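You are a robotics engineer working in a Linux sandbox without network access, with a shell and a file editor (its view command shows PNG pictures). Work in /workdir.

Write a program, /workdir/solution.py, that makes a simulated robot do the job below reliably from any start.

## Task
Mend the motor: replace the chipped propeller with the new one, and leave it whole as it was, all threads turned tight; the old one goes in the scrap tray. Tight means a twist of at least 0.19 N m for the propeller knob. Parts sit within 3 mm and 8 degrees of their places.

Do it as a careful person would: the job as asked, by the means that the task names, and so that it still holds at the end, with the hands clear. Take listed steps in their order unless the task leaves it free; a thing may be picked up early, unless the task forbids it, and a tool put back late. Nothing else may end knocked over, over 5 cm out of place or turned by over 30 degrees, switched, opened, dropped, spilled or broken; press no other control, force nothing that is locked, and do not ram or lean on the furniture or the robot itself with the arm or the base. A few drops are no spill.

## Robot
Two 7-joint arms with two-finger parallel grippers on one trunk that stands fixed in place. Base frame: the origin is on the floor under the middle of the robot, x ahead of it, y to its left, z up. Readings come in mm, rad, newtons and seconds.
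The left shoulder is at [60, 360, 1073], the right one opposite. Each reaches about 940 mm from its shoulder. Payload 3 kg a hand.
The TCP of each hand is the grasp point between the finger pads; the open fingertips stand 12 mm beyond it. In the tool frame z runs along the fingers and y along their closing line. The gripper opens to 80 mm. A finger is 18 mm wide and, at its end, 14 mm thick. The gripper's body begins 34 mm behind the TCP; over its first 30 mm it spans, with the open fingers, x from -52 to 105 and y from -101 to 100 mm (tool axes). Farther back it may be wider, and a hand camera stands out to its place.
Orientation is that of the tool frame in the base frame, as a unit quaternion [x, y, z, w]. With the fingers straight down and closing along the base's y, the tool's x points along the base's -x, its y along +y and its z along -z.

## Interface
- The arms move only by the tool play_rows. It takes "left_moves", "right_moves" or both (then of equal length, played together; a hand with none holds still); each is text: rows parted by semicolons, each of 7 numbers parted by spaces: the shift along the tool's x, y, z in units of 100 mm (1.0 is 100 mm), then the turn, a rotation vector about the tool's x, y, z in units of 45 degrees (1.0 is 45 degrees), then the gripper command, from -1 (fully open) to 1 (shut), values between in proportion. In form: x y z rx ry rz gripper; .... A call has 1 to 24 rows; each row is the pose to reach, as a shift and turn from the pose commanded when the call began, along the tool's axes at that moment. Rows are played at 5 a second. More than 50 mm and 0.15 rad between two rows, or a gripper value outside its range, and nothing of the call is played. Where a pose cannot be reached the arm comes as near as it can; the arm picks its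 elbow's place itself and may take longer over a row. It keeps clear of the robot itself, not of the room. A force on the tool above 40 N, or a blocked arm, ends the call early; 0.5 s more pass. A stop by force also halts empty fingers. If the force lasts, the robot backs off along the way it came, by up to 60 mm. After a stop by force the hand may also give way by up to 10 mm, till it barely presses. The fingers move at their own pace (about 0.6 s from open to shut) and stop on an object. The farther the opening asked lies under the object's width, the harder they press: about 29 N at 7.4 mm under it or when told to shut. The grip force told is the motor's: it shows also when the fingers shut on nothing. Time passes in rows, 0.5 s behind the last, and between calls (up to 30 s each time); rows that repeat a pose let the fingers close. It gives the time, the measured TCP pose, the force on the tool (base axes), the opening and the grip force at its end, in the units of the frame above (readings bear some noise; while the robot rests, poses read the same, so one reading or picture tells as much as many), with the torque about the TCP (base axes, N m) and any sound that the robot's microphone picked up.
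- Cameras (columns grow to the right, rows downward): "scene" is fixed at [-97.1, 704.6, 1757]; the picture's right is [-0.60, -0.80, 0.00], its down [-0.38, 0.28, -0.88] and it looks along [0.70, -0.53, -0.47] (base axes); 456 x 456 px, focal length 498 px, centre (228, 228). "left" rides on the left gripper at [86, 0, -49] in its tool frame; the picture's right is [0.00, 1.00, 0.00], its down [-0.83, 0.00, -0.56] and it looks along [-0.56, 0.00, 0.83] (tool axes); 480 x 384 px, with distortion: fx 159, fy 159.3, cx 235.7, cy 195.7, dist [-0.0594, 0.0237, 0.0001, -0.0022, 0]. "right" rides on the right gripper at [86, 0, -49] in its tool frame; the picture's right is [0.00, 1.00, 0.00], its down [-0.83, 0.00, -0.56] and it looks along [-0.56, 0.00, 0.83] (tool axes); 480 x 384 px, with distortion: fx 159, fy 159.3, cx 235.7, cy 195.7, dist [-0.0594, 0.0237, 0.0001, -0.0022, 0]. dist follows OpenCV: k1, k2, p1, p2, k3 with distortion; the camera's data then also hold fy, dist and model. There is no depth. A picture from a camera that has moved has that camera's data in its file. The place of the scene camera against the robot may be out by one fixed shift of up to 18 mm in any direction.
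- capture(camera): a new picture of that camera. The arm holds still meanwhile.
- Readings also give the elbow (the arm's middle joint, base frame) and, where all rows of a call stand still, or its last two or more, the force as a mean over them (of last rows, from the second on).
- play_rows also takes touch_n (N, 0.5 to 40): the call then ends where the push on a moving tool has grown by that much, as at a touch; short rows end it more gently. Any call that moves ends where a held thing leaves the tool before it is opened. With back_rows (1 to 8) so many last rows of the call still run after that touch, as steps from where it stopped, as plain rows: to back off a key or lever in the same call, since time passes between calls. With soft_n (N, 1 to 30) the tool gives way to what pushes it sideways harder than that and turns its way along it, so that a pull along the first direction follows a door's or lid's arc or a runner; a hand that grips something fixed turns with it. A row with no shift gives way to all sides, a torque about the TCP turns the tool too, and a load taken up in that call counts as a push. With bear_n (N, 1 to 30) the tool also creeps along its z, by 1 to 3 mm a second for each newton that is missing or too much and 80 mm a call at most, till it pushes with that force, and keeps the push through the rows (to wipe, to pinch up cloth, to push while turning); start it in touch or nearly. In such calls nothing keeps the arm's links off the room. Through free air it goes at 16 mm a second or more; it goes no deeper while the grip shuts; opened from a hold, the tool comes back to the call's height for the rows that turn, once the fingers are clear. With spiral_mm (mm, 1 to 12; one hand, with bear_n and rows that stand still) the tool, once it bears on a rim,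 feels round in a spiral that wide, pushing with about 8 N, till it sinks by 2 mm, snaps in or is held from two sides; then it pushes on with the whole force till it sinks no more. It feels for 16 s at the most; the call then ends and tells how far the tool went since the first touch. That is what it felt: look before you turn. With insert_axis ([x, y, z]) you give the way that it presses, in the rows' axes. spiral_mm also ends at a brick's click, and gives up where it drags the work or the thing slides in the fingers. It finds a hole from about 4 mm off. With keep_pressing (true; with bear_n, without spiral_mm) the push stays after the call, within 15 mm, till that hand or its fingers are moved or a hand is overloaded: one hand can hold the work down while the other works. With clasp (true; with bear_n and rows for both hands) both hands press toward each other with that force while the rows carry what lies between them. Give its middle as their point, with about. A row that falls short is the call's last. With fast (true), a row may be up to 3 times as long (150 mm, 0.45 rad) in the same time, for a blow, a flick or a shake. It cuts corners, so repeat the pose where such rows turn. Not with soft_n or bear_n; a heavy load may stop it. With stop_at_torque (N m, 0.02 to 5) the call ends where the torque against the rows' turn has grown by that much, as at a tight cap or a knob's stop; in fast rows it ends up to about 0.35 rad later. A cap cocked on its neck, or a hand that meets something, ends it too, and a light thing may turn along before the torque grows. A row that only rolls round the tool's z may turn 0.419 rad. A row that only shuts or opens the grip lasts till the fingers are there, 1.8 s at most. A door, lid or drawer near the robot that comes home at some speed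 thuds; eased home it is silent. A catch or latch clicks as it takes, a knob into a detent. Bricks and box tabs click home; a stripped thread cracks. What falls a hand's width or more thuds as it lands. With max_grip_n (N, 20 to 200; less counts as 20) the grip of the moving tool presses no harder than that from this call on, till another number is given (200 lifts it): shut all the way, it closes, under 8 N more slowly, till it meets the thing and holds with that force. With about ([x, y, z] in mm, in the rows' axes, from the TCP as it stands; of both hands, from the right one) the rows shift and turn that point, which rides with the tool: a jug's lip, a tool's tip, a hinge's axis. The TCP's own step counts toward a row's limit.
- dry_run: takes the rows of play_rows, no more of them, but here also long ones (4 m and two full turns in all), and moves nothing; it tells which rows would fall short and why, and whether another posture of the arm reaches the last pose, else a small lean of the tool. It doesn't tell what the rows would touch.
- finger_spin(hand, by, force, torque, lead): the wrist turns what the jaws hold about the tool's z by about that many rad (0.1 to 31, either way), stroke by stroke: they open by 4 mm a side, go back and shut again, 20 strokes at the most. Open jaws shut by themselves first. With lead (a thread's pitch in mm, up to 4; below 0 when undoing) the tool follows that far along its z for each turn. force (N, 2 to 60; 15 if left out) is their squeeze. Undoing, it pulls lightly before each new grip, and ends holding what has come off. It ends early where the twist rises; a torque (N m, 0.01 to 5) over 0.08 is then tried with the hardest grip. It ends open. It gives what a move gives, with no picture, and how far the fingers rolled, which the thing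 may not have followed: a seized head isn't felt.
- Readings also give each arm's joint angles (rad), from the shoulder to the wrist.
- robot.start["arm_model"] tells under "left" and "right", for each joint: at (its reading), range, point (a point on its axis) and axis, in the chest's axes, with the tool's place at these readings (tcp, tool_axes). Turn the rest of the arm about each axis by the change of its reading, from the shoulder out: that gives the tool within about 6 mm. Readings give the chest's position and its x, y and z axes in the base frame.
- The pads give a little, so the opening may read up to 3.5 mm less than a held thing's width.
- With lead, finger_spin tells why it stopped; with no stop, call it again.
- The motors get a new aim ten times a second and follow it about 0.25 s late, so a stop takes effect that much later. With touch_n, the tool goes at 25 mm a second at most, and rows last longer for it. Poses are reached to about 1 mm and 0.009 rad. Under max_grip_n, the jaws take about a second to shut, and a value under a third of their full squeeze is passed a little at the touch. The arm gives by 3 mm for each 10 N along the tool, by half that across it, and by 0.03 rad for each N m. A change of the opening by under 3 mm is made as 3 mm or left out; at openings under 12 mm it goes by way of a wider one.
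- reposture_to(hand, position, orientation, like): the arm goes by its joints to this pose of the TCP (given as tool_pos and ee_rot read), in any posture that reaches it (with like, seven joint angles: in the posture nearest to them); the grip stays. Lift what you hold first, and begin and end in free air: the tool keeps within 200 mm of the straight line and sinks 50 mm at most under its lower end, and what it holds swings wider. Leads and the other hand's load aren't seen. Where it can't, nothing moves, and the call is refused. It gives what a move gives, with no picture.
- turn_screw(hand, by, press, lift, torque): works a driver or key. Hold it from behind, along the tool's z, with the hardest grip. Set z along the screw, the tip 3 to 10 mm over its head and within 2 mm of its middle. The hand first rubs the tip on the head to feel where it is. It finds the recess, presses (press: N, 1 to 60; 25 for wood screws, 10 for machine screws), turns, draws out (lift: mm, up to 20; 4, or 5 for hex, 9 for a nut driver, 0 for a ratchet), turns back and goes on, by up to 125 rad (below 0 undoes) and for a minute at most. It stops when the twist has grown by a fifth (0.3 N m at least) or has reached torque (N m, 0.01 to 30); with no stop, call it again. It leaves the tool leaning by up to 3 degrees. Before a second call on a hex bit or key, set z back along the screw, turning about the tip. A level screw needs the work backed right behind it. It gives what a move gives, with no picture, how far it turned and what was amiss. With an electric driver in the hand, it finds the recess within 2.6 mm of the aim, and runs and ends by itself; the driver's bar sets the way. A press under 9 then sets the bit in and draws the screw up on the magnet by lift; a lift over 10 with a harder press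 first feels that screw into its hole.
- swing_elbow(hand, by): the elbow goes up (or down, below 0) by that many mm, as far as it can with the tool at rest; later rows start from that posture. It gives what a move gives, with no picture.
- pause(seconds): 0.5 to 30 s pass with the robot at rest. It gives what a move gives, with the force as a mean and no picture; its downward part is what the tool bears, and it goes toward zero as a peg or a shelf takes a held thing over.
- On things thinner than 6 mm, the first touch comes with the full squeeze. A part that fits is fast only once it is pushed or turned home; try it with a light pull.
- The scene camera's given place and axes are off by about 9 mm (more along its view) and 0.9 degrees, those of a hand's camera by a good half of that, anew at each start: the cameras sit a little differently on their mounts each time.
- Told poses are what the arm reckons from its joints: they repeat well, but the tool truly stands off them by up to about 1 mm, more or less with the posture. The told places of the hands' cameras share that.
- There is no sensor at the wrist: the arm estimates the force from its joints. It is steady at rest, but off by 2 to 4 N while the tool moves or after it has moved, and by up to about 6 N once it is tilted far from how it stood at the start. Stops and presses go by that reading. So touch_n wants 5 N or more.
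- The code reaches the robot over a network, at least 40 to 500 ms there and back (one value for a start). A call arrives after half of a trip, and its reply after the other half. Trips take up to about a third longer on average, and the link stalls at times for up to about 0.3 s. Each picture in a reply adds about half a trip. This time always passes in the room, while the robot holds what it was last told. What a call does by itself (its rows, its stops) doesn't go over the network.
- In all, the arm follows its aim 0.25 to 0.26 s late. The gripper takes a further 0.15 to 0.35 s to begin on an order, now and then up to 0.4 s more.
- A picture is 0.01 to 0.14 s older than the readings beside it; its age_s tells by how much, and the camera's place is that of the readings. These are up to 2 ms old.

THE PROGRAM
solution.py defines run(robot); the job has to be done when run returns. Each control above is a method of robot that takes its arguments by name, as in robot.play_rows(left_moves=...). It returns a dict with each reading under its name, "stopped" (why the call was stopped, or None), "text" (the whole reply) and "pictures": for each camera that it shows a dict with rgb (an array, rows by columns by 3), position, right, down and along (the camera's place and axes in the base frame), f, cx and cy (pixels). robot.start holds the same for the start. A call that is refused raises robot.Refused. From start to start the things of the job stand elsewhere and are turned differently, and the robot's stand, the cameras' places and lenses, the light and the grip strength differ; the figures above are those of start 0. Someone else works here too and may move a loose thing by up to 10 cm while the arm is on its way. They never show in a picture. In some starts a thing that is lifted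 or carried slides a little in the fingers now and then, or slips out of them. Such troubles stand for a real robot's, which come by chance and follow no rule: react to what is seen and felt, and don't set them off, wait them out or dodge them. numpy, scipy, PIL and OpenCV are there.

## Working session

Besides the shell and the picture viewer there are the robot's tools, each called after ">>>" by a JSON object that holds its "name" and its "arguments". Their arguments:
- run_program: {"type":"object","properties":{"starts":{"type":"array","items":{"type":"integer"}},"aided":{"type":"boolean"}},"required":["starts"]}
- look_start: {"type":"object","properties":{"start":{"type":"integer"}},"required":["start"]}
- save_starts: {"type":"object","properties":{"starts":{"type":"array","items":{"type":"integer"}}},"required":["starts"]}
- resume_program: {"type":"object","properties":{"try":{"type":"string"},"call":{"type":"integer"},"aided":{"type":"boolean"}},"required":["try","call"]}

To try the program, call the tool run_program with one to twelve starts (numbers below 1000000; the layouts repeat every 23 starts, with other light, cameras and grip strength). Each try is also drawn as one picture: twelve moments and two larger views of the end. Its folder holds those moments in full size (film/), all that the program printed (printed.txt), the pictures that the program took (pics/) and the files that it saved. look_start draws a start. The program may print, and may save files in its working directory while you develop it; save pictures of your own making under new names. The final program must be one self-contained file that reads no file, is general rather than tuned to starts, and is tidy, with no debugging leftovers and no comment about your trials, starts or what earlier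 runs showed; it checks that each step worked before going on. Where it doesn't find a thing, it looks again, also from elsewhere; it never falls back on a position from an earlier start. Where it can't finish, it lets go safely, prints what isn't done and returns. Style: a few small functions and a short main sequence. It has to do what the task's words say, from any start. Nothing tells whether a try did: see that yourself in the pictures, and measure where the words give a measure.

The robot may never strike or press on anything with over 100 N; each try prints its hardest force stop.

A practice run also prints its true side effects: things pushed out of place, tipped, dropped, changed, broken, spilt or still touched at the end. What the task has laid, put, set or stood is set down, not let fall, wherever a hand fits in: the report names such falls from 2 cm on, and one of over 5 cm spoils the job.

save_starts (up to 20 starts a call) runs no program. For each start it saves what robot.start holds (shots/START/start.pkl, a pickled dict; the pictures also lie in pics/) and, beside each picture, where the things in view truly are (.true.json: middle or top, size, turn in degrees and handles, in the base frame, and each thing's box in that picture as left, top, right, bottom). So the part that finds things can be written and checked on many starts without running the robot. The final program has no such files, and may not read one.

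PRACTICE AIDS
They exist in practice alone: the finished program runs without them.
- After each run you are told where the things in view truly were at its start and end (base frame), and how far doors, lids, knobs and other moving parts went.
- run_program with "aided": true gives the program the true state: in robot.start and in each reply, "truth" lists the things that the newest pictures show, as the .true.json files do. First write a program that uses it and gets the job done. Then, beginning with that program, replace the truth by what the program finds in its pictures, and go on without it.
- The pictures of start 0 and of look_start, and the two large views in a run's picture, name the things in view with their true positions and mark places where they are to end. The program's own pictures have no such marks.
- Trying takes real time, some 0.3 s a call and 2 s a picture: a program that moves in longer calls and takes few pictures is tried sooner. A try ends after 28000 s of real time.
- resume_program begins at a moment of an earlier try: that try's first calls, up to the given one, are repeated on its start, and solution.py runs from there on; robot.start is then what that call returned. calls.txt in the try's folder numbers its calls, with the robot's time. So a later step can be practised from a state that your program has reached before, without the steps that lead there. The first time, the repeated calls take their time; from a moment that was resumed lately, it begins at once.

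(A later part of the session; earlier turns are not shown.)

```bash
cd /workdir && cp main_v9.py solution.py && diff main_v9.py main.py; wc -l main.py; sed -n 1,420p main.py
```

```text
732c732
<     A plumb grip is best, but a part that lies upside down is taken leaning, to be tipped the farther."""
---
>     A plumb grip is best, but an upset part is taken leaning, to be tipped the farther."""
734c734
<     grips, wish = [], -25 if part.upset and not part.on_edge else 0
---
>     grips, wish = [], -5 if part.on_edge else -25 if part.upset else 0
833c833
<     astray = (places - bench.shaft) / turn(bench.yaw) - (-90 + 150j * hand.sign if part.small else -160)
---
>     astray = (places - bench.shaft) / turn(bench.yaw) - (-90 + 150j * hand.sign if hand is taker else -160)
855c855
<     height, pitch = (35, 55) if part.upset else (part.hold, hand.aim.pitch)
---
>     height, pitch = (36, 60) if part.upset else (part.hold, hand.aim.pitch)
1064 main.py
"""Mend the motor: knob and washer off, propellers swapped, washer on, knob turned tight.

The hand nearer to the motor does the work on it. A propeller whose place that hand can't reach
passes to or from the other hand by way of the bench. A place is a complex number x + iy in the
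base frame. Units: mm, degrees, N and N m.
"""
from contextlib import suppress
from dataclasses import dataclass, replace
from typing import NamedTuple

import cv2
import numpy as np
from scipy.optimize import least_squares
from scipy.spatial.transform import Rotation

SHAFT_TIP = 287      # over the bench
OVERHEAD = 340       # height over the bench at which a loaded hand clears everything
FINGERTIP = 12       # beyond the TCP
STIFFNESS = 1.7      # of the arm, N/mm
TWIST = 0.35         # tightening twist: the 0.19 asked, and room for the reading's error
WOOD, GREY, GREEN, RED, UNSEEN = range(5)
HUES = np.array([0.16 - 0.31j, -0.04j, -0.3 - 0.36j, 0.47 - 0.12j])  # log(R/G) + i log(B/G)


class Mishap(Exception):
    """A step went wrong and may be tried again."""


class Stuck(Exception):
    """The job can't go on."""


# ---------------------------------------------------------------- shapes

class Pose(NamedTuple):
    """At yaw 0 a hand's camera is on the robot's side and its jaws close along y. At pitch 0 the
    fingers point straight down; more pitch raises the camera's side."""
    at: complex
    z: float
    yaw: float = 0
    pitch: float = 0

    def but(self, **changes):
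        return self._replace(**changes)

    def up(self, by):
        return self.but(z=self.z + by)

    def back(self, by):
        """Drawn back along the fingers."""
        slant = by * turn(self.pitch)
        return self.but(at=self.at + slant.imag * turn(self.yaw), z=self.z + slant.real)

    def off(self, other):
        return max(abs(a - b) for a, b in zip(self, other))

    def axes(self):
        return Rotation.from_euler("yz", [180 + self.pitch, self.yaw], degrees=True)


def turn(degrees):
    return np.exp(1j * np.radians(degrees))


def grid(half, cell):
    ticks = np.arange(-round(half / cell), round(half / cell) + 1) * cell
    return ticks[:, None] + 1j * ticks


def placed(solids, at, z, yaw):
    """Solids are upright cylinders (place, radius, foot, top); this shifts and turns them."""
    return [(at + p * turn(yaw), r, z + foot, z + top) for p, r, foot, top in solids]


MOTOR = ([(0, 45, 0, 222), (0, 22, 222, 292), (310 * turn(-65), 36, 0, 112), (530 * turn(-65), 80, 0, 210)]
         + [(50 * turn(a), 38, 0, 62) for a in range(45, 360, 90)]                              # block
         + [(64 * turn(a), 44, 0, 20) for a in range(45, 360, 90)]                              # its foot
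         + [(d * turn(115), 10, foot, 196) for d, foot in ((55, 85), (75, 115), (93, 145))]     # fin
         + [(d * turn(-65), 20, 105, 145) for d in range(60, 480, 25)])                         # tube

# The gripper and the right arm's wrist, as balls (place, height, radius) about the TCP.
GRIPPER = ([(1j * y, z, 32 - abs(y) / 14) for y in np.linspace(-81, 81, 7) for z in (62 - abs(y) / 12, 76)]
           + [(1j * y, z, 13) for y in (-46, 46) for z in (0, 20)]
           + [(-86, 58, 30), (-50, 80, 28), (30, 60, 24), (58, 128, 34)]
           + [(0, z, 50) for z in (125, 165, 207, 250)])
WRIST = [(-88, 207, 56), (-88 + 76j, 207, 56), (-160 + 65j, 250, 55), (-240 + 20j, 300, 62)]


@dataclass(eq=False)
class Thing:
    name: str
    colour: int
    outline: callable       # whether a place, in the thing's own axes, lies within it
    levels: tuple           # heights over its foot at which it has that outline
    solids: list
    radius: float
    height: float
    period: float           # it looks the same after this turn
    grips: tuple = ()       # (TCP's place, tool's yaw, drawback) in its own axes
    width: float = 0        # between the jaws
    hold: float = 0         # TCP over its foot
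    seat: float = 0         # its foot over the bench when it is on the shaft
    bore: tuple = ((5, 1),)  # circles round its hole: radius, and weight (above 0 if brighter outside)
    chamfer: float = 0.7    # their depth under its top
    at: complex = None
    yaw: float = 0
    on_shaft: bool = False
    proud: float = 0        # how far over its seat it is there
    fallen: bool = False
    upset: bool = False     # on its edge or upside down, after a fall
    on_edge: bool = False

    @property
    def small(self):
        return self.radius < 50

    @property
    def least_width(self):
        return self.height if self.small and self.on_edge else self.width

    def shape(self, on_edge):
        """The thing as it shows, lying flat or standing on its edge."""
        def outline(p):
            hub = (abs(p.real) < self.width / 2) & (abs(p.imag) < self.height / 2)
            return hub | (abs(p.real) < 0.7 * self.radius) & (abs(p.imag) < 3)
        return replace(self, outline=outline, levels=(8, 22) if self.small else (29,), period=180) if on_edge else self

    def handholds(self):
        """Its grips as it lies, and the TCP's height for them. An upset propeller is taken by its foot."""
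        if self.small and self.on_edge:
            return [(0, 90, 0), (0, -90, 15), (0, 0, 35), (0, 180, 35)], self.hold
        if self.on_edge:
            return [(18j, 90, 0)], self.hold
        if self.upset and not self.small:
            return [(0, 90, 0), (0, -90, 0)], self.hold + 6
        return self.grips, self.hold


def propeller(name):
    def outline(p):
        q = p * np.where(p.real < 0, -1, 1) - (63 - 3.7j)
        return (abs(p) < 29) | (np.hypot(q.real / 37.6, (q.imag + 0.19 * q.real) / 28) < 1)
    solids = [(0, 28, 0, 40)] + [(d * turn(-4), 31, 6, 35) for d in (-70, -52, 52, 70)]
    grips = [(0, side + skew, abs(skew) / 5) for side in (0, 180) for skew in (0, -30, 30)]
    return Thing(name, GREY, outline, (22,), solids, 102, 40, 180, grips, 54, 33, 223)


def knob():
    grips = [(3 * turn(lobe), lobe + side, 0) for lobe in (0, 120, 240) for side in (-90, 90)]
    return Thing("knob", RED, lambda p: abs(p) < 18 + 3 * np.cos(3 * np.angle(p)), (2, 14), [(0, 21, 0, 16)],
                 21, 16, 120, grips, 35.5, 13.5, 274, ((4.6, 1), (7.7, -1)), 0)


def washer():
    grips = [(0, yaw, 0) for yaw in range(0, 360, 30)]
    return Thing("washer", GREY, lambda p: abs(p) < 16, (1, 9), [(0, 16, 0, 10)], 16, 10, 1, grips, 30.7, 13.5, 263)


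def tray():
    rim = ([complex(x, y) for x in range(-126, 127, 18) for y in (-66, 66)]
           + [complex(x, y) for x in (-126, 126) for y in range(-48, 49, 16)])
    return Thing("scrap tray", GREEN, lambda p: (abs(p.real) < 129) & (abs(p.imag) < 69), (2, 26),
                 [(p, 6, 0, 28) for p in rim], 148, 28, 180)


def card():
    """The instruction card, which leans back; its outline is a strip along its lower edge."""
    posts = [(complex(x, y), 20, 0, 1.4 * x + 40) for x in range(0, 161, 32) for y in range(-272, 273, 32)]
    return Thing("card", GREY, lambda p: (abs(p.real) < 20) & (abs(p.imag) < 210), (0,), posts, 212, 265, 360)


# ---------------------------------------------------------------- seeing

def project(picture, mount, at, z):
    """Pixels of points, with the camera's told place and axes corrected by mount."""
    told = np.column_stack([picture["right"], picture["down"], picture["along"]])
    points = np.stack(np.broadcast_arrays(np.real(at), np.imag(at), z), -1)
    local = ((points - picture["position"]) @ told - mount[:3]) @ Rotation.from_rotvec(mount[3:]).as_matrix()
    depth = np.maximum(local[..., 2], np.hypot(local[..., 0], local[..., 1]) / 3 + 1e-6)
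    x, y = local[..., 0] / depth, local[..., 1] / depth
    k1, k2, p1, p2, k3 = picture.get("dist", np.zeros(5))
    r = x * x + y * y
    gain = 1 + r * (k1 + r * (k2 + r * k3)) + 2 * (p1 * y + p2 * x)
    return np.stack([(x * gain + p2 * r) * picture["f"] + picture["cx"],
                     (y * gain + p1 * r) * picture.get("fy", picture["f"]) + picture["cy"]], -1)


def colour_cast(hues):
    """The shift that brings many hues both to the bench's wood and to grey; the wood sets it exactly."""
    casts = grid(0.33, 0.03).reshape(-1, 1)
    wood, grey = ((abs(hues - casts - HUES[colour]) < 0.09).mean(1) for colour in (WOOD, GREY))
    cast = casts[np.argmax((wood + 0.005) * grey), 0]
    for window in (0.1, 0.08, 0.08):
        wood = abs(hues - cast - HUES[WOOD]) < window
        if wood.mean() > 0.02:
            cast = hues[wood].mean() - HUES[WOOD]
    return cast


class Photo:
    """A hand camera's picture, its pixels sorted by hue."""

    def __init__(self, picture, mount, blade_in_view):
        self.picture, self.mount = picture, mount
        light = np.log(cv2.blur(np.float32(picture["rgb"]), (3, 3)) + 8)
        hue = light[..., 0] - light[..., 1] + 1j * (light[..., 2] - light[..., 1])
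        row, column = np.indices(hue.shape)
        aside = abs(column - picture["cx"])
        gripper = (row > 305) | (row > 230) & (aside > 48)
        hue -= colour_cast(hue[::6, ::6].ravel())
        self.colours = np.uint8(abs(hue[..., None] - HUES).argmin(-1))
        for red in cv2.findContours(np.uint8(self.colours == RED), cv2.RETR_EXTERNAL, cv2.CHAIN_APPROX_SIMPLE)[0]:
            cv2.fillConvexPoly(self.colours, cv2.convexHull(red), RED)      # over brass and glare
        self.colours[gripper | blade_in_view & (aside < 100) & (self.colours == GREY)] = UNSEEN
        self.bare = np.uint8((abs(hue - HUES[WOOD]) < 0.13) & ~gripper)

    def past(self, solids):
        """The colours, with the grey that these solids account for counted as unseen."""
        colours = self.colours.copy()
        for at, radius, foot, top in solids:
            rims = project(self.picture, self.mount, at + radius * turn(np.arange(0, 360, 30)), [[foot], [top]])
            cv2.fillConvexPoly(colours, cv2.convexHull(np.int32(rims.reshape(-1, 2))), UNSEEN)
        return np.where(self.colours == GREY, colours, self.colours)

    def plan(self, layer, area, z, smooth=cv2.INTER_NEAREST):
        """A layer of the picture, laid out over an area of places at the height z."""
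        pixels = np.float32(project(self.picture, self.mount, area, z))
        return cv2.remap(layer, pixels, None, smooth, borderValue=UNSEEN)

    def shading(self, area, z):
        green = self.plan(np.float32(self.picture["rgb"][..., 1]), area, z, cv2.INTER_CUBIC)
        return np.log(np.maximum(green, 0) + 20)

    def slot(self, part, z):
        """How plainly the slot in a propeller's foot shows at the height z, towards its own -y and +y."""
        dents = np.diff(blur(self.shading(part.at + grid(17, 1)[8:-8] * turn(part.yaw), z), 1.2), 2, axis=0).max(0)
        return dents[:5].mean(), dents[-5:].mean()


def blur(layer, cells):
    return cv2.GaussianBlur(layer, (0, 0), cells)


def best(fits):
    return max(fits, key=lambda fit: fit[0])


def match_outline(photos, thing, near, foot, span, cell, yaws=(0,), others=()):
    """Where the thing's outline fits best within span of near: (score up to 1, place, yaw).

    Of several photos, two have to agree; in the rest the thing may be hidden."""
    fringe = min(thing.radius / 15, 5)
    size = thing.radius + fringe + 12
    area, fits = near + grid(span + size, cell), []
    colours = np.stack([[photo.plan(layer, area, foot + level) for level in thing.levels]
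                        for photo in photos for layer in [photo.past(others)]], -1)
    same, other = (colours == thing.colour).all(0), ((colours != thing.colour) & (colours != UNSEEN)).any(0)
    votes, seen = np.float32(same) - other, np.float32(same | other)

    def mean(mask):
        kernel = np.float32(mask / mask.sum())
        return np.atleast_3d(cv2.filter2D(votes, -1, kernel) / np.maximum(cv2.filter2D(seen, -1, kernel), 0.3) ** 0.7)

    for yaw in yaws:
        out = cell * cv2.distanceTransform(np.uint8(~thing.outline(grid(size, cell) / turn(yaw))), cv2.DIST_L2, 5)
        inside, around = mean(out == 0), mean((out > fringe) & (out <= fringe + 11))
        two = np.sort((inside - around) / 2 - abs(inside + around) / 4)[..., -2:]
        score = 0.75 * two[..., 0] + 0.25 * two[..., -1] - 2 * (abs(area - near) > span)
        fits.append((score.max(), area.flat[score.argmax()], yaw))
    return best(fits)


def match_bore(photo, part, near, z, span=9):
    """Where the circles round the part's hole fit best, its top being at z: (score, place)."""
    cell = 0.2
    area, patch = near + grid(span + 10, cell), grid(10, cell) + 1e-6
    slope = np.array(np.gradient(blur(photo.shading(area, z - part.chamfer), 2), cell))
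    slope /= np.sqrt(np.hypot(*slope) + 0.02)
    rings = sum(weight * np.exp(-4 * (abs(patch) - radius) ** 2) for radius, weight in part.bore) / abs(patch)
    kernel = rings / abs(rings).sum() * patch / abs(patch)
    score = cv2.filter2D(slope[0], -1, kernel.real) + cv2.filter2D(slope[1], -1, kernel.imag)
    score[abs(area - near) > span] = -1
    return score.max(), area.flat[score.argmax()]


def match_blades(photos, at, foot, yaw):
    """A propeller's exact yaw, near the one given, from the edges of its twisted blades."""
    yaws, rim, score = yaw + np.arange(-12, 12, 0.25), turn(np.arange(-125, 126, 5)), 0
    for photo in photos:
        grey = blur(np.float32(photo.colours == GREY) + np.float32(photo.colours == UNSEEN) / 2, 1)
        for margin in (-2, 2):
            edge = 63 - 3.7j + (36.6 + margin) * (1 - 0.19j) * rim.real + 1j * (28 + margin) * rim.imag
            for side in (-1, 1):
                area, z = at + side * edge * turn(yaws[:, None]), foot + 23.6 + 17 * np.angle(edge)
                score -= margin * np.minimum(photo.plan(grey, area, z, cv2.INTER_LINEAR), 1).mean(1)
    return yaws[score.argmax()]


# ---------------------------------------------------------------- moving

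class Hand:
    def __init__(self, robot, side):
        self.robot, self.side, self.reply = robot, side, robot.start
        self.sign = 1 if side == "left" else -1
        self.shoulder = complex(*robot.start["arm_model"][side]["point"][0][:2])
        self.opening = 80
        self.aim = self.axes = None     # as commanded: the rows count from here
        self.aim_as_read()
        self.mount = np.zeros(6)        # how the camera sits off its told place and axes
        self.sights = []                # (photo, pixel of the knob's middle), to work that out from
        self.load = None
        self.offset, self.twist = 0, 0  # the load's place and yaw in the hand
        self.hole = 0                   # where its hole showed when it was taken

    def read(self, name):
        return self.reply[f"{self.side}_{name}"]

    @property
    def pose(self):
        x, y, z = self.read("tool_pos")
        yaw, pitch, _ = (Rotation.from_quat(self.read("ee_rot")) * Pose(0, 0).axes()).as_euler("ZYX", degrees=True)
        return Pose(complex(x, y), z, self.unwrap(yaw, complex(x, y)), 5 * round(pitch / 5))

    def aim_as_read(self, sag=0):
        self.aim, self.axes = self.pose.up(-sag), Rotation.from_quat(self.read("ee_rot"))

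    def bearing(self, at):
        return np.degrees(np.angle(at - self.shoulder))

    def easy_yaw(self, at):
        """The middle of the wrist's range, which spans a good 150 degrees either way."""
        return self.bearing(at) - 45 * self.sign

    def unwrap(self, yaw, at):
        return (yaw - self.easy_yaw(at) + 180) % 360 - 180 + self.easy_yaw(at)

    def yaws(self, at, first, period):
        """Those of the yaws first + k * period that the wrist allows, the nearest first."""
        yaws, now = self.unwrap(first + np.arange(0, 360, period), at), self.aim.yaw
        return sorted(yaws[abs(yaws - self.easy_yaw(at)) < 145], key=lambda yaw: abs(yaw - now))

    def reaches(self, pose, spare=0):
        """Whether the wrist, 207 mm behind the TCP and 88 mm off the tool's axis, is within the arm's length."""
        level = (self.shoulder - pose.at) / turn(pose.yaw)
        side = complex(level.real, self.reply["chest position"][2] - pose.z) * turn(pose.pitch)
        return np.hypot(np.hypot(side.real, level.imag) - 88, side.imag - 207) < 712 - spare

    def nearest(self, pose):
        while not self.reaches(pose):
            pose = pose.but(at=pose.at - 2 * turn(self.bearing(pose.at)))
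        return pose

    def line(self, start, end, step):
        """Poses from start (left out) to end, at most step and 7.5 degrees apart; leaning ones kept in reach."""
        way = Pose(*(b - a for a, b in zip(start, end)))
        count = int(max(np.hypot(abs(way.at), way.z) / step, np.hypot(way.yaw, way.pitch) / 7.5)) + 1
        poses = (Pose(*(a + w * i / count for a, w in zip(start, way))) for i in range(1, count))
        return [self.nearest(pose) if pose.pitch else pose for pose in poses] + [end]

    def balls(self, pose):
        """Places, heights and radii of balls that stand for the wrist, the gripper and the load."""
        swing = turn(self.bearing(pose.at) - pose.yaw)
        p, z, r = np.array([(complex(p.real, -self.sign * p.imag) * swing, z, r) for p, z, r in WRIST] + GRIPPER).T
        side = (p.real + 1j * z) / turn(pose.pitch)
        balls = np.array([side.real + 1j * p.imag, side.imag, r])
        if self.load:
            p, r, foot, top = np.array(placed(self.load.solids, self.offset, -self.load.hold, self.twist)).T
            balls = np.c_[balls, [p, (foot + top) / 2, r]]
        return pose.at + balls[0] * turn(pose.yaw), pose.z + balls[1], balls[2]

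    def holds(self, part):
        return part.least_width - 4 < self.read("width") < part.width + 6 and self.read("grasp_force") > 8

    def play(self, rows, **options):
        """Play rows (shift in mm, turn in degrees, in the tool's axes); whether they were cut short."""
        text = "; ".join(" ".join(f"{value:.5f}" for value in (*np.divide(row[:3], 100), *np.divide(row[3:], 45),
                                                               1 - self.opening / 40)) for row in rows)
        self.reply = self.robot.play_rows(**{f"{self.side}_moves": text}, **options)
        cut_short = bool(self.reply["stopped"]) or "out of reach" in self.reply["text"]
        if cut_short or "spiral_mm" in options:
            self.aim_as_read()
        elif "about" in options:
            self.aim_as_read(self.read("force")[2] / STIFFNESS * ("bear_n" in options))
        if self.load and not self.holds(self.load):
            part, self.load = self.load, None
            part.fallen = True
            raise Mishap(f"the {part.name} slipped out of the fingers")
        return cut_short

    def push(self, goal, step, **options):
        """Aim along a line to a pose, which a thing may keep the tool from; whether it was cut short."""
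        poses = self.line(self.aim, goal, step)
        for first in range(0, len(poses), 22):
            batch, start, back = poses[first:first + 22], self.aim, self.axes.inv()
            rows = [(*back.apply([(pose.at - start.at).real, (pose.at - start.at).imag, pose.z - start.z]),
                     *(back * pose.axes()).as_rotvec(degrees=True)) for pose in [start] + batch]
            self.aim, self.axes = batch[-1], batch[-1].axes()
            if self.play(rows if np.linalg.norm(rows[0]) > 1 else rows[1:], **options):
                return True
        return False

    def move(self, goal, step=18, within=1.5):
        """Go through free air to a pose, and make sure of being there."""
        for _ in range(4):
            self.push(goal, step)
            if self.reply["stopped"]:
                raise Mishap(f"the {self.side} hand was {self.reply['stopped']}")
            if self.pose.off(goal) < within:
                return
            self.aim_as_read()
        if self.pose.off(goal) > 4:
            raise Mishap(f"the {self.side} hand fell short")

    def rise(self, z, step=18):
        if self.pose.z < z - 2:
            self.move(self.nearest(self.aim.but(z=z)), step, within=3)

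    def unwind(self):
        """Joints 1 and 3 may wind against each other until their range runs out; undo that, in free air."""
        first, _, third, *rest = self.read("joint angles")
```

```bash
cd /workdir && sed -n 420,760p main.py
```

```text
        first, _, third, *rest = self.read("joint angles")
        if abs(first) > 1.1:
            with suppress(self.robot.Refused):
                self.reply = self.robot.reposture_to(hand=self.side, position=self.read("tool_pos"),
                                                     orientation=self.read("ee_rot"), like=[first + third, 0, 0, *rest])
            self.aim_as_read()

    def feel(self, z, force=7):
        """Go down towards z until something bears the hand; the height at which it stands."""
        for _ in range(4):
            before = self.pose.z
            stopped = self.push(self.aim.but(z=z), 3.5, touch_n=force)
            if not stopped or not z + 2 < self.pose.z < before - 1:
                break
        height = self.pose.z
        if height > self.aim.z + 2:
            self.push(self.aim.but(z=height), 5)
        return height

    def anchored(self):
        """Whether the load resists a light pull."""
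        z = self.pose.z
        self.push(self.aim.but(z=z + 8), 2)
        risen = self.pose.z - z
        self.push(self.aim.but(z=z), 2)
        return risen < 2.5

    def jaws(self, opening):
        if opening != self.opening:
            self.opening = opening
            self.play([np.zeros(6)] * 2)

    def grasp(self, part):
        self.jaws(part.least_width - (3 if part.small else 8))
        if not self.holds(part):
            raise Mishap(f"the fingers missed the {part.name}")
        pose = self.pose
        self.load, self.offset, self.twist = part, (part.at - pose.at) / turn(pose.yaw), part.yaw - pose.yaw

    def release(self):
        """Open the jaws a little, note where the load stays, and draw the fingers off it."""
        part, pose, self.load = self.load, self.pose, None
        part.at, part.yaw = pose.at + self.offset * turn(pose.yaw), pose.yaw + self.twist
        self.jaws(part.width + 16)
        self.move(self.nearest(self.aim.but(z=pose.z).back(40)), 10, within=3)

    def roll(self, degrees, rows, **options):
        """Turn the load clockwise about its own axis; why that stopped, if it did."""
        self.play([(0, 0, 0, 0, 0, degrees * i / rows) for i in range(1, rows + 1)],
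                  about=[float(-self.offset.real), float(self.offset.imag), 0], **options)
        return self.reply["stopped"] or ""

    def spin(self, turns, **options):
        """Turn the knob on its 1 mm thread, stroke by stroke; why that stopped, if it did."""
        self.reply = self.robot.finger_spin(hand=self.side, by=2 * np.pi * turns, force=30,
                                            lead=float(np.sign(turns)), **options)
        self.aim_as_read()
        self.load, self.opening = None, 0 if self.read("grasp_force") > 8 else min(self.read("width"), 80)
        return self.reply["stopped"] or ""

    def look(self):
        picture = self.robot.capture(camera=self.side)["pictures"][self.side]
        return Photo(picture, self.mount, self.load is not None and not self.load.small)


# ---------------------------------------------------------------- the work place

class Bench:
    """The hands, and what is known of the bench and the things on it."""

    def __init__(self, robot):
        self.hands = self.worker, self.helper = Hand(robot, "left"), Hand(robot, "right")
        self.knob, self.washer, self.tray, self.card = knob(), washer(), tray(), card()
        self.old, self.new = propeller("chipped propeller"), propeller("new propeller")
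        self.loose = [self.tray, self.new, self.old, self.knob, self.washer]
        self.z = self.shaft = None              # the top's height and the motor's place
        self.yaw = self.lobe = 0                # the motor's turn, and the knob's as it was at first
        self.area = self.room = None            # places on the top, and the bare wood round each

    def foot(self, thing):
        return self.z + (thing.seat + thing.proud) * thing.on_shaft

    def solids(self, *but):
        """All that stands on the bench, but for some things."""
        solids = placed(MOTOR, self.shaft, self.z, self.yaw)
        for thing in [self.card] + self.loose:
            if thing.at is not None and thing not in (*but, self.worker.load, self.helper.load):
                solids += placed(thing.solids, thing.at, self.foot(thing), thing.yaw)
        return solids

    def clearance(self, hand, poses, rise=0, but=None):
        """For each pose, the gap between all else and the hand with its load, swept up by rise."""
        at, z, radius = np.array([hand.balls(pose) for pose in poses]).transpose(1, 0, 2)[..., None]
        place, girth, foot, top = np.array(self.solids(but)).T
        aside, over = abs(at - place) - girth.real, np.maximum(z.real - top.real, foot.real - z.real - rise)
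        gaps = np.hypot(np.maximum(aside, 0), np.maximum(over, 0)) - radius.real
        return np.minimum(gaps.min((1, 2)), (z - radius).real[:, :len(WRIST)].min((1, 2)) - self.z)


def way_up(bench, hand, pose, height):
    """The clearest way from a pose to a height over the bench: aside if need be, then up."""
    ways = []
    for shift in [0] + [far * turn(angle) for far in (30, 70) for angle in range(0, 360, 45)]:
        low = hand.nearest(pose.but(at=pose.at + shift))
        high = hand.nearest(low.but(z=max(pose.z, bench.z + height)))
        gaps = np.minimum(bench.clearance(hand, hand.line(pose, low, 15) + hand.line(low, high, 20)), 20)
        ways.append((gaps.min() + gaps.mean() - abs(shift) / 10, [low, high]))
        if gaps.min() == 20:
            break
    return best(ways)[1]


def travel(bench, hand, goal, within=1.5):
    """Go to a pose by the lowest way that is clear; only near its ends may it be cramped."""
    for height in (0, 110, OVERHEAD):
        way = way_up(bench, hand, hand.aim, height) + way_up(bench, hand, goal, height)[::-1] + [goal]
        gaps = bench.clearance(hand, sum((hand.line(a, b, 15) for a, b in zip([hand.aim] + way, way)), [hand.aim]))
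        ramp = np.arange(len(gaps)) - 5
        if all(gaps > np.minimum(gaps[0] + ramp, gaps[-1] + ramp[::-1]).clip(max=20)):
            break
    for via in way:
        rising = via.z > hand.aim.z and abs(via.at - hand.aim.at) < 20
        step = 36 if rising or min(via.z, hand.aim.z) > bench.z + OVERHEAD - 5 else 18
        if via.off(hand.aim) > 0.3:
            hand.move(via, step, within if via == goal else 4)


def park(hand, z):
    """Take a hand up to z and out of the other's way."""
    at = hand.shoulder + 330 + 190j * hand.sign
    if abs(hand.pose.at - at) > 20:
        hand.rise(z)
        hand.move(Pose(at, z + 90), 36, within=4)


def stand_back(bench, hand):
    if hand.pose.z < bench.z + OVERHEAD:
        travel(bench, hand, way_up(bench, hand, hand.aim, OVERHEAD)[1], within=4)
    park(hand, bench.z + OVERHEAD)


# ---------------------------------------------------------------- finding things

def spot_motor(bench):
    """Find the knob roughly, where the lines of sight of both hands to a red spot meet."""
    for ahead, aside, z in ((580, 0, 1235), (540, 130, 1270), (540, -130, 1270), (650, 0, 1200)):
        for hand in sorted(bench.hands, key=lambda hand: hand.sign * (hand.pose.at.imag - aside)):
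            hand.move(Pose(complex(ahead, aside + 230 * hand.sign), z), 36, within=4)
        photos, area, fits = [hand.look() for hand in bench.hands], complex(ahead + 150, aside) + grid(330, 3), []
        for height in range(950, 1120, 6):
            reds = [np.float32(photo.plan(photo.colours, area, height) == RED) for photo in photos]
            score = np.min([blur(red, 4) - 1.5 * blur(red, 14) for red in reds], 0)
            fits.append((score.max(), area.flat[score.argmax()], height))
        score, at, height = best(fits)
        if score > 0.35:
            bench.shaft, bench.z = at, height - bench.knob.seat
            bench.worker, bench.helper = sorted(bench.hands, key=lambda hand: abs(at - hand.shoulder))
            return
    raise Stuck("the motor's knob is not to be seen")


def knob_top(bench):
    return bench.z + bench.knob.seat + bench.knob.height


def sight_knob(bench, hand, views, doubt):
    """Sight the knob's brass ring from views (height over it, turn of the wrist); in how many it showed."""
    part, before = bench.knob, len(hand.sights)
    for height, swing in views:
        top = knob_top(bench)
        hand.move(hand.nearest(Pose(bench.shaft, top + height, hand.easy_yaw(bench.shaft) + swing * hand.sign)),
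                  36, within=4)
        photo = hand.look()
        score, at, z = best((*match_bore(photo, part, match_outline([photo], part, bench.shaft, z - 16, 50, 1.5)[1],
                                         z, 14), z) for z in top + np.linspace(-1.5, 1.5, 7) * doubt)
        if score > 0.25:
            hand.sights.append((photo, project(photo.picture, hand.mount, at, z)))
            bench.shaft, bench.z = fit_camera(bench, hand, (15, 15, doubt))
    return len(hand.sights) - before


def fit_camera(bench, hand, doubt):
    """Fit the camera's mount, and the ring's position within doubt, to the hand's sights of it."""
    guess = np.r_[bench.shaft.real, bench.shaft.imag, knob_top(bench), np.zeros(6)]
    scale = np.r_[doubt, [4] * 3, [0.008] * 3]

    def misfit(steps):
        x, y, z, *mount = guess + steps * scale
        return np.concatenate([steps] + [(project(photo.picture, mount, complex(x, y), z) - pixel) / 0.4
                                         for photo, pixel in hand.sights])

    x, y, z, *hand.mount[:] = guess + least_squares(misfit, np.zeros(9), loss="soft_l1", f_scale=2).x * scale
    return complex(x, y), z - bench.knob.seat - bench.knob.height


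def measure_shaft(bench):
    """Measure the shaft's place, and its height by touch; on the way, set both cameras true."""
    worker, helper = bench.worker, bench.helper
    park(worker, bench.z + OVERHEAD + 30)
    sight_knob(bench, helper, [(110, 45), (90, 125), (70, -30), (100, -75), (70, -115)], 15)
    park(helper, bench.z + OVERHEAD + 30)
    if sight_knob(bench, worker, [(130, 45), (70, 135), (70, 45), (70, -45)], 8) < 3:
        raise Stuck("the knob's ring is not to be made out")
    worker.jaws(8)
    worker.move(worker.aim.but(at=bench.shaft, z=knob_top(bench) + 45))
    touch = worker.feel(knob_top(bench) - 25) - FINGERTIP
    if abs(touch - knob_top(bench)) > 28:
        raise Stuck("the knob isn't felt where it was seen")
    bench.z += touch - knob_top(bench)
    worker.rise(touch + 32)
    worker.jaws(80)
    sight_knob(bench, worker, [(32, -45), (32, -135), (32, 45), (32, 135)], 0.05)
    fit_camera(bench, helper, (1, 1, 1))


def locate(bench, photos, thing, near, span, fallen=False):
    """Look for a thing on the bench within span of near, and note how it lies; whether it is there."""
    others, fits = bench.solids(thing, bench.tray), []
    for on_edge in (False, True) if fallen else (thing.on_edge,):
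        shape = thing.shape(on_edge)
        step = shape.period / 12
        _, at, yaw = match_outline(photos, shape, near, bench.z, span, 2.5 if thing.small else 5,
                                   thing.yaw + np.arange(-6 * step, 6 * step, max(step, 1)), others)
        score, at, yaw = match_outline(photos, shape, at, bench.z, 8, thing.radius / 70,
                                       yaw + np.arange(-step, step), others)
        fits.append((score - 0.15 * (on_edge and not thing.small), at, yaw, on_edge))    # a blade looks like a hub
    score, at, yaw, on_edge = best(fits)
    if score < (0.48 if thing.colour == GREY and len(photos) > 1 else 0.35):
        return False
    thing.at, thing.yaw, thing.on_edge, thing.upset = at, yaw, on_edge, on_edge
    return True


def inspect(bench, hand, part):
    """Look at a part on the bench from close by, and note its exact pose; whether it is there."""
    hand.jaws(80)
    photo, top = hand.look(), bench.z + part.height
    score, at = match_bore(photo, part, part.at, top, 16)
    if score < 0.3:
        if not locate(bench, [photo], part, part.at, 130):
            return False
    else:
        locate(bench, [photo], part, at, 0)
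        part.at, part.yaw = at, part.yaw if part.small else match_blades([photo], at, bench.z, part.yaw)
    if part is bench.knob:      # only its top has the brass ring
        part.upset |= match_bore(photo, replace(part, bore=part.bore[1:]), part.at, top, 2)[0] < 0.25
    elif part is bench.new:
        part.upset |= min(photo.slot(part, top)) > 0.05
    return True


def lookouts(bench, hand):
    """Yield photos of the bench from one place overhead after another."""
    for shift in (-130 + 170j, -130 - 170j, -260, -60 + 380j, 60 + 120j, 60 - 120j, -260 - 250j):
        at = bench.shaft + complex(shift.real, shift.imag * hand.sign) * turn(bench.yaw)
        travel(bench, hand, hand.nearest(Pose(at, bench.z + OVERHEAD + 40)), within=4)
        hand.unwind()
        if not hand.load:
            hand.jaws(80)
        yield hand.look()


def look_down(bench, hand, at, height):
    """A photo from straight above a place, from that height if there is room."""
    poses = [Pose(at + 86 * turn(yaw), bench.z + height, yaw) for yaw in hand.yaws(at, 0, 30)]
    gaps = bench.clearance(hand, poses, OVERHEAD)
    clear = [pose for pose, gap in zip(poses, gaps) if gap > 20 and hand.reaches(pose)]
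    travel(bench, hand, clear[0] if clear else hand.nearest(Pose(at + 60, bench.z + OVERHEAD)), within=4)
    return hand.look()


def see_landing(bench, hand, part):
    """See whether a fallen part stands on its edge; a propeller's own y is then made to point to its foot."""
    photo = look_down(bench, hand, part.at, 130 if part.small else OVERHEAD)
    locate(bench, [photo], part, part.at, part.radius, fallen=True)
    if part.on_edge and not part.small:
        part.yaw += 180 * np.argmin(look_down(bench, hand, part.at, 110).slot(part, bench.z + part.width))


def map_bench(bench, photos):
    """Note the room on the bench's bare wood, and where the card stands behind the motor."""
    bench.area = bench.shaft + grid(600, 5)[60:190] * turn(bench.yaw)
    wood = np.array([cv2.medianBlur(photo.plan(photo.bare, bench.area, bench.z), 3) == 1 for photo in photos])
    wood = wood.any(0) & (wood.all(0).mean(1, keepdims=True) > 0.25)
    bench.room = 5 * cv2.distanceTransform(np.pad(np.uint8(wood), 1), cv2.DIST_L2, 5)[1:-1, 1:-1]
    _, bench.card.at, bench.card.yaw = match_outline(
        photos, bench.card, bench.shaft + (170 + 230j) * turn(bench.yaw), bench.z, 100, 5,
        bench.yaw + np.arange(-30, 31, 3), bench.solids(bench.card))


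def survey(bench, hand, *wanted):
    """See the bench afresh from overhead, and look on from elsewhere for the things wanted."""
    views = lookouts(bench, hand)
    photos = [next(views), next(views)]
    map_bench(bench, photos)
    for thing in bench.loose:
        if not thing.on_shaft and thing not in wanted:
            any(locate(bench, photos, thing, thing.at, span) for span in (0, 130))
    for thing in wanted:
        while not locate(bench, photos, thing, bench.shaft, 600, thing.fallen):
            photos.append(next(views, None))
            if photos[-1] is None:
                raise Stuck(f"the {thing.name} is not to be found")
        if thing.fallen:
            see_landing(bench, hand, thing)


# ---------------------------------------------------------------- taking and setting down

def best_grip(bench, hand, part, at, yaw, pitches=(0, -15, 15, 30, 45)):
    """The hand's best grip on the part if it lay so: (merit, pose), or no pose if none has room.

    A plumb grip is best, but an upset part is taken leaning, to be tipped the farther."""
    handholds, hold = part.handholds()
    grips, wish = [], -5 if part.on_edge else -25 if part.upset else 0
    for pitch in (0,) if part.on_shaft else {wish, *pitches}:
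        for offset, twist, drawback in handholds:
            for tool_yaw in hand.yaws(at, yaw + twist, 360):
                pose = Pose(at + offset * turn(yaw) + pitch / 9 * turn(tool_yaw),
                            bench.foot(part) + hold + abs(pitch) / 9, tool_yaw, pitch)
                if hand.reaches(pose):
                    lean = abs(pitch - wish) ** (0.75 if part.upset else 0.5)
                    cost = drawback + abs(tool_yaw - hand.aim.yaw) / 60 + 2.5 * lean
                    grips.append((cost, pose))
    gaps = bench.clearance(hand, [pose for _, pose in grips], 40, but=part) if grips else []
    return best([(-100, None)] + [(min(gap, 20) - cost, pose) for gap, (cost, pose) in zip(gaps, grips)
                                  if gap > -4 or part.on_shaft])


def choose_hand(bench, part, taker, failed):
    """The hand that is to take a part: the taker if it can, unless it keeps failing. The other stands back."""
    def merit(hand):
        return best_grip(bench, hand, part, part.at, part.yaw)[0] + 12 * (hand is taker) - 2 * failed.count(hand) ** 2
    chosen, other = (bench.worker, bench.helper) if part.on_shaft else sorted(bench.hands, key=merit, reverse=True)
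    stand_back(bench, other)
    return chosen


def hover(bench, hand, part):
    """Bring the hand to stand over its best grip on a part; that grip."""
    grip = best_grip(bench, hand, part, part.at, part.yaw)[1]
```

```bash
cd /workdir && sed -n 760,1100p main.py
```

```text
    grip = best_grip(bench, hand, part, part.at, part.yaw)[1]
    if not grip:
        raise Mishap(f"the {hand.side} hand can't get at the {part.name}")
    travel(bench, hand, grip.up(40))
    return grip


def approach(bench, hand, part):
    """Go to a part on the bench, until a close look shows it where it was expected."""
    for _ in range(5):
        if part.on_edge:
            return
        hover(bench, hand, part)
        expected = part.at
        if not inspect(bench, hand, part):
            survey(bench, hand, part)
        elif abs(part.at - expected) < 8:
            return
    raise Mishap(f"the {part.name} isn't where it was seen")


def grip_part(bench, hand, part):
    """Lower the open fingers round a part and shut them; whether they stand plumb and at full depth."""
    grip = hover(bench, hand, part)
    hand.jaws(part.width + 17)
    depth = hand.feel(grip.z)
    hand.grasp(part)
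    return depth < grip.z + 2.5 and not grip.pitch


def see_hole(hand):
    """Where the load's hole lies in the hand."""
    part, pose = hand.load, hand.pose
    score, bore = match_bore(hand.look(), part, pose.at, pose.z - part.hold + part.height, 12)
    if score < 0.2:
        raise Mishap(f"the {part.name} sits askew in the fingers")
    return (bore - pose.at) / turn(pose.yaw)


def take(bench, hand, part):
    """Draw a part off the shaft, or lift it off the bench; whether it is held well enough to be put."""
    if part.on_shaft:
        square = grip_part(bench, hand, part) and part is bench.old
        if part is bench.knob and hand.anchored():
            if not any("come off" in hand.spin(-4) for _ in range(7)):
                raise Stuck("the knob doesn't come off")
            hand.grasp(part)
        hand.rise(bench.z + SHAFT_TIP + part.hold + 14, 5)
        part.on_shaft = False
    else:
        approach(bench, hand, part)
        square = grip_part(bench, hand, part) and not part.upset
        if square:
            hand.hole = see_hole(hand)
            hand.offset = complex(hand.offset.real, hand.hole.imag)     # the jaws shift it along their line
        hand.rise(hand.pose.z + 40, 10)
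    return square


def set_down(hand, z):
    """Lower the load until it is borne with the TCP near z, and let go."""
    over = hand.feel(z - 8) - z
    if over > (12 if hand.load.small else 17):
        raise Mishap(f"something is in the way of the {hand.load.name}")
    if over < -5 and not hand.load.upset:
        raise Mishap(f"nothing bears the {hand.load.name}")
    hand.release()


def free_pose(bench, hand, taker, z, pitch):
    """A pose that sets the load on bare wood, near by but well off the edge, with room for the taker to grip it."""
    part, choice = hand.load, (-np.inf, None)
    places, room = bench.area[::3, ::3].ravel(), bench.room[::3, ::3].ravel()
    astray = (places - bench.shaft) / turn(bench.yaw) - (-90 + 150j * hand.sign if hand is taker else -160)
    merits = 3 * room.clip(max=70) + 2 * (astray.real + 45).clip(max=0) - abs(astray) ** 1.5 / 12
    options = [(merit - abs(yaw - hand.aim.yaw) / 2, Pose(at, z, yaw, pitch))
               for at, free, merit in zip(places, room, merits)
               if free > 33 + 30 * part.upset and all(arm.reaches(Pose(at, bench.z), spare=15) for arm in (hand, taker))
               for yaw in hand.yaws(at, bench.yaw + 90 - hand.twist, 30)]
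    for merit, pose in sorted(options, key=lambda option: -option[0]):
        stations = [pose, pose.back(40), pose.but(pitch=0)]
        if merit > choice[0] and all(map(hand.reaches, stations)):
            ends = placed(part.solids, pose.at, 0, pose.yaw + hand.twist)
            gap = min(19, *bench.clearance(hand, stations, OVERHEAD),
                      *(room[abs(places - end[0]).argmin()] - 28 for end in ends))
            if gap > 2:
                gap = min(gap, best_grip(bench, taker, part, pose.at, pose.yaw + hand.twist, (0,))[0] + 4)
            if gap > 2:
                choice = best([choice, (merit - (23 - gap) ** 2, pose)])
    return choice[1]


def set_aside(bench, hand, taker):
    """Set the load on the bench; one that is upset is tipped over as it goes down."""
    part = hand.load
    height, pitch = (36, 60) if part.upset else (part.hold, hand.aim.pitch)
    pose = free_pose(bench, hand, taker, bench.z + height, pitch)
    if not pose:
        raise Stuck(f"there is no free place for the {part.name}")
    travel(bench, hand, pose.up(45))
    set_down(hand, pose.z)
    if part.upset:
        part.yaw = pose.yaw - 90    # so that the next tip goes on the same way


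def over_tray(bench, hand):
    """Bring the held propeller lengthwise over the tray; whether the tray is seen to be there."""
    box, z = bench.tray, bench.z + 4 + hand.load.hold
    costs, poses = zip(*[((abs(shift) + abs(skew)) / 3, hand.nearest(Pose(box.at + shift * turn(box.yaw), z, yaw)))
                         for shift in grid(14, 7).flat for skew in (-10, 0, 10)
                         for yaw in hand.yaws(box.at, box.yaw + 4 + skew - hand.twist, 180)])
    travel(bench, hand, poses[np.argmax(bench.clearance(hand, poses, 50, but=box).clip(max=15) - costs)].up(60))
    photo, local = hand.look(), grid(130, 3)
    area, inner = hand.pose.at + local * turn(box.yaw), box.outline(1.25 * local)
    colours, bare = (photo.plan(layer, area, bench.z + 14)[inner] for layer in (photo.colours, photo.bare))
    return sum(colours == GREEN) > 10 * sum(bare == 1)


def lay_in_tray(bench, hand):
    box, part = bench.tray, hand.load
    if not over_tray(bench, hand):
        survey(bench, hand, box)
        over_tray(bench, hand)
    set_down(hand, bench.z + 4 + part.hold)
    survey(bench, hand, box)
    ends = (part.at + np.array([-85, 85]) * turn(part.yaw) - box.at) / turn(box.yaw)
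    if not box.outline(ends).all():
        raise Mishap(f"the {part.name} doesn't lie within the tray")


# ---------------------------------------------------------------- work on the shaft

def probe(bench, part, force=7):
    """Press on the part, a finger either side of the shaft, and note how proud it is; whether it is home."""
    hand, top = bench.worker, bench.z + part.seat + part.height + FINGERTIP
    hand.move(hand.aim.but(at=bench.shaft))
    hand.jaws(17)
    part.at, part.proud = bench.shaft, hand.feel(top - 4 - force / STIFFNESS, force) - top
    part.on_shaft = part.proud > -4
    hand.rise(max(hand.pose.z, bench.z + SHAFT_TIP) + 30, 10)
    return abs(part.proud) < 1.8


def onto_shaft(bench, hand, yaw, force):
    """Lower the load's hole onto the shaft, feeling round for it if it bears; the TCP's height when home."""
    part = hand.load
    home, over = bench.z + part.seat + part.hold, Pose(bench.shaft, bench.z + SHAFT_TIP + 12 + part.hold, yaw)
    travel(bench, hand, over.but(z=bench.z + OVERHEAD))
    shift = see_hole(hand) - hand.hole
    if abs(shift) > 5:
        raise Mishap(f"the {part.name} has slid in the fingers")
    hand.offset += shift - shift.real / 2       # a slide downward looks like one towards the camera
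    hand.move(over.but(at=bench.shaft - hand.offset * turn(yaw)))
    if hand.feel(home - 6) > home + 8:
        hand.play([np.zeros(6)] * 5, bear_n=force, spiral_mm=4)
    hand.offset = (bench.shaft - hand.pose.at) / turn(hand.pose.yaw)
    return home


def slide_on(bench, hand, yaw, force):
    """Push the load down the shaft, let go and press on it; whether it is home."""
    part, home = hand.load, onto_shaft(bench, hand, yaw, force)
    if hand.pose.z > home + 7 and hand.feel(home - 22, 37) > home + 10:
        raise Mishap(f"the {part.name} doesn't go down the shaft")
    hand.release()
    return probe(bench, part, force + 4)


def fit_washer(bench, hand):
    if not slide_on(bench, hand, hand.yaws(bench.shaft, hand.aim.yaw, 30)[0], 8):
        raise Mishap("the washer isn't on its seat")


def fit_propeller(bench, hand):
    """Fit it turned as the old one was; if it rests on the drive pin, turn it by steps until it drops."""
    part, swings = hand.load, [4, -8, 12, -16, 20, -24]
    home = slide_on(bench, hand, hand.yaws(bench.shaft, bench.yaw - 90 - hand.twist, 180)[0], 28)
    while not home:
        if not (swings and part.on_shaft):
            raise Mishap(f"the {part.name} isn't on its seat")
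        grip_part(bench, hand, part)
        hand.roll(swings.pop(0), 10, stop_at_torque=0.7)
        hand.release()
        home = probe(bench, part, 32)


def start_knob(bench, hand):
    """Set the knob on the shaft and turn it, without letting go, until it resists a pull."""
    onto_shaft(bench, hand, max(hand.yaws(bench.shaft, bench.lobe - hand.twist, 120)), 8)
    hand.roll(min(240, hand.pose.yaw - hand.easy_yaw(bench.shaft) + 150), 22, bear_n=6)
    if not hand.anchored():
        raise Mishap("the knob hasn't taken the thread")
    hand.release()


def fit_knob(bench, hand):
    """Start the knob and run it down; feel that it is on its seat, and try its twist with a fresh grip."""
    part = hand.load
    start_knob(bench, hand)
    for _ in range(4):
        home = probe(bench, part)
        hand.jaws(80)
        part.yaw = match_outline([hand.look()], part, part.at, bench.foot(part), 2, 0.4, range(0, 120, 2))[2]
        grip_part(bench, hand, part)
        if home and "torque" in hand.roll(12, 24, stop_at_torque=TWIST):
            return hand.release()
        any(hand.spin(4, torque=TWIST) for _ in range(5))
        hand.rise(knob_top(bench) + 30, 10)
    raise Mishap("the knob doesn't come tight on its seat")


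# ---------------------------------------------------------------- the job

def recover(bench, hand, part, taker):
    """After a mishap, get the hand empty and clear, and find out where the part is."""
    over_motor = abs(hand.pose.at - bench.shaft) < 15
    if hand.load and over_motor and hand.anchored():
        hand.release()
    if not hand.load:
        hand.jaws(max(hand.opening, part.width + 17))
    hand.rise(bench.z + (OVERHEAD if over_motor else part.hold + 45), 6)
    if hand.load:
        part.on_shaft, bench.room = False, np.minimum(bench.room, abs(bench.area - hand.pose.at))
        set_aside(bench, hand, taker)
    elif over_motor and hand is bench.worker:
        probe(bench, part)
    if not part.on_shaft:
        survey(bench, hand, part)


def bring(bench, part, put=None, taker=None):
    """Take a part and have the taker put it, or just set it aside; after a mishap, begin from where it is."""
    hand, taker, failed = bench.worker, taker or bench.worker, []
    for _ in range(16):
        try:
            if failed:
                recover(bench, hand, part, taker)
            hand = choose_hand(bench, part, taker, failed)
            if take(bench, hand, part) and put and hand is taker:
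                return put(bench, hand)
            set_aside(bench, hand, taker)
            failed = []
            if part.upset:
                survey(bench, hand, part)
            elif not put:
                return
        except Mishap as mishap:
            failed.append(hand)
            print(f"Trying again: {mishap}.")
    raise Stuck(f"too many tries with the {part.name}")


def find_things(bench):
    spot_motor(bench)
    measure_shaft(bench)
    photos = [photo for photo, _ in bench.worker.sights]
    for part in (bench.knob, bench.washer, bench.old):
        part.at, part.on_shaft = bench.shaft, True
        yaws = range(-part.period, 0)
        part.yaw = match_outline(photos, part, part.at, bench.foot(part), 0, part.radius / 80, yaws)[2]
    bench.old.yaw = match_blades(photos, bench.shaft, bench.foot(bench.old), bench.old.yaw)
    bench.yaw, bench.lobe = bench.old.yaw + 90, bench.knob.yaw
    survey(bench, bench.worker, bench.tray, bench.new)


def scrap_propeller(bench):
    taker = bench.worker
    if not taker.reaches(Pose(bench.tray.at, bench.z)):
        taker = min(bench.hands, key=lambda hand: abs(bench.tray.at - hand.shoulder))
    bring(bench, bench.old, lay_in_tray, taker)


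def let_go(bench):
    """Set down whatever is still held, and take both hands clear."""
    for hand in sorted(bench.hands, key=lambda hand: hand.load is None):
        for _ in range(2):
            try:
                if hand.load:
                    recover(bench, hand, hand.load, hand)
                hand.jaws(max(hand.opening, 72))
                stand_back(bench, hand)
                break
            except (Mishap, Stuck, hand.robot.Refused) as trouble:
                print(f"While clearing the {hand.side} hand: {trouble}.")


def run(robot):
    bench = Bench(robot)
    steps = [("find the things", find_things),
             ("take the knob off", bring, bench.knob),
             ("take the washer off", bring, bench.washer),
             ("scrap the chipped propeller", scrap_propeller),
             ("fit the new propeller", bring, bench.new, fit_propeller),
             ("put the washer back", bring, bench.washer, fit_washer),
             ("screw the knob on tight", bring, bench.knob, fit_knob)]
    try:
        while steps:
            name, step, *arguments = steps[0]
            step(bench, *arguments)
            print(f"Done: {name}.")
            del steps[0]
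    except (Mishap, Stuck, robot.Refused) as trouble:
        print(f"Stopped: {trouble}. Not done: {', '.join(step[0] for step in steps)}.")
    if bench.z is not None:
        let_go(bench)
```

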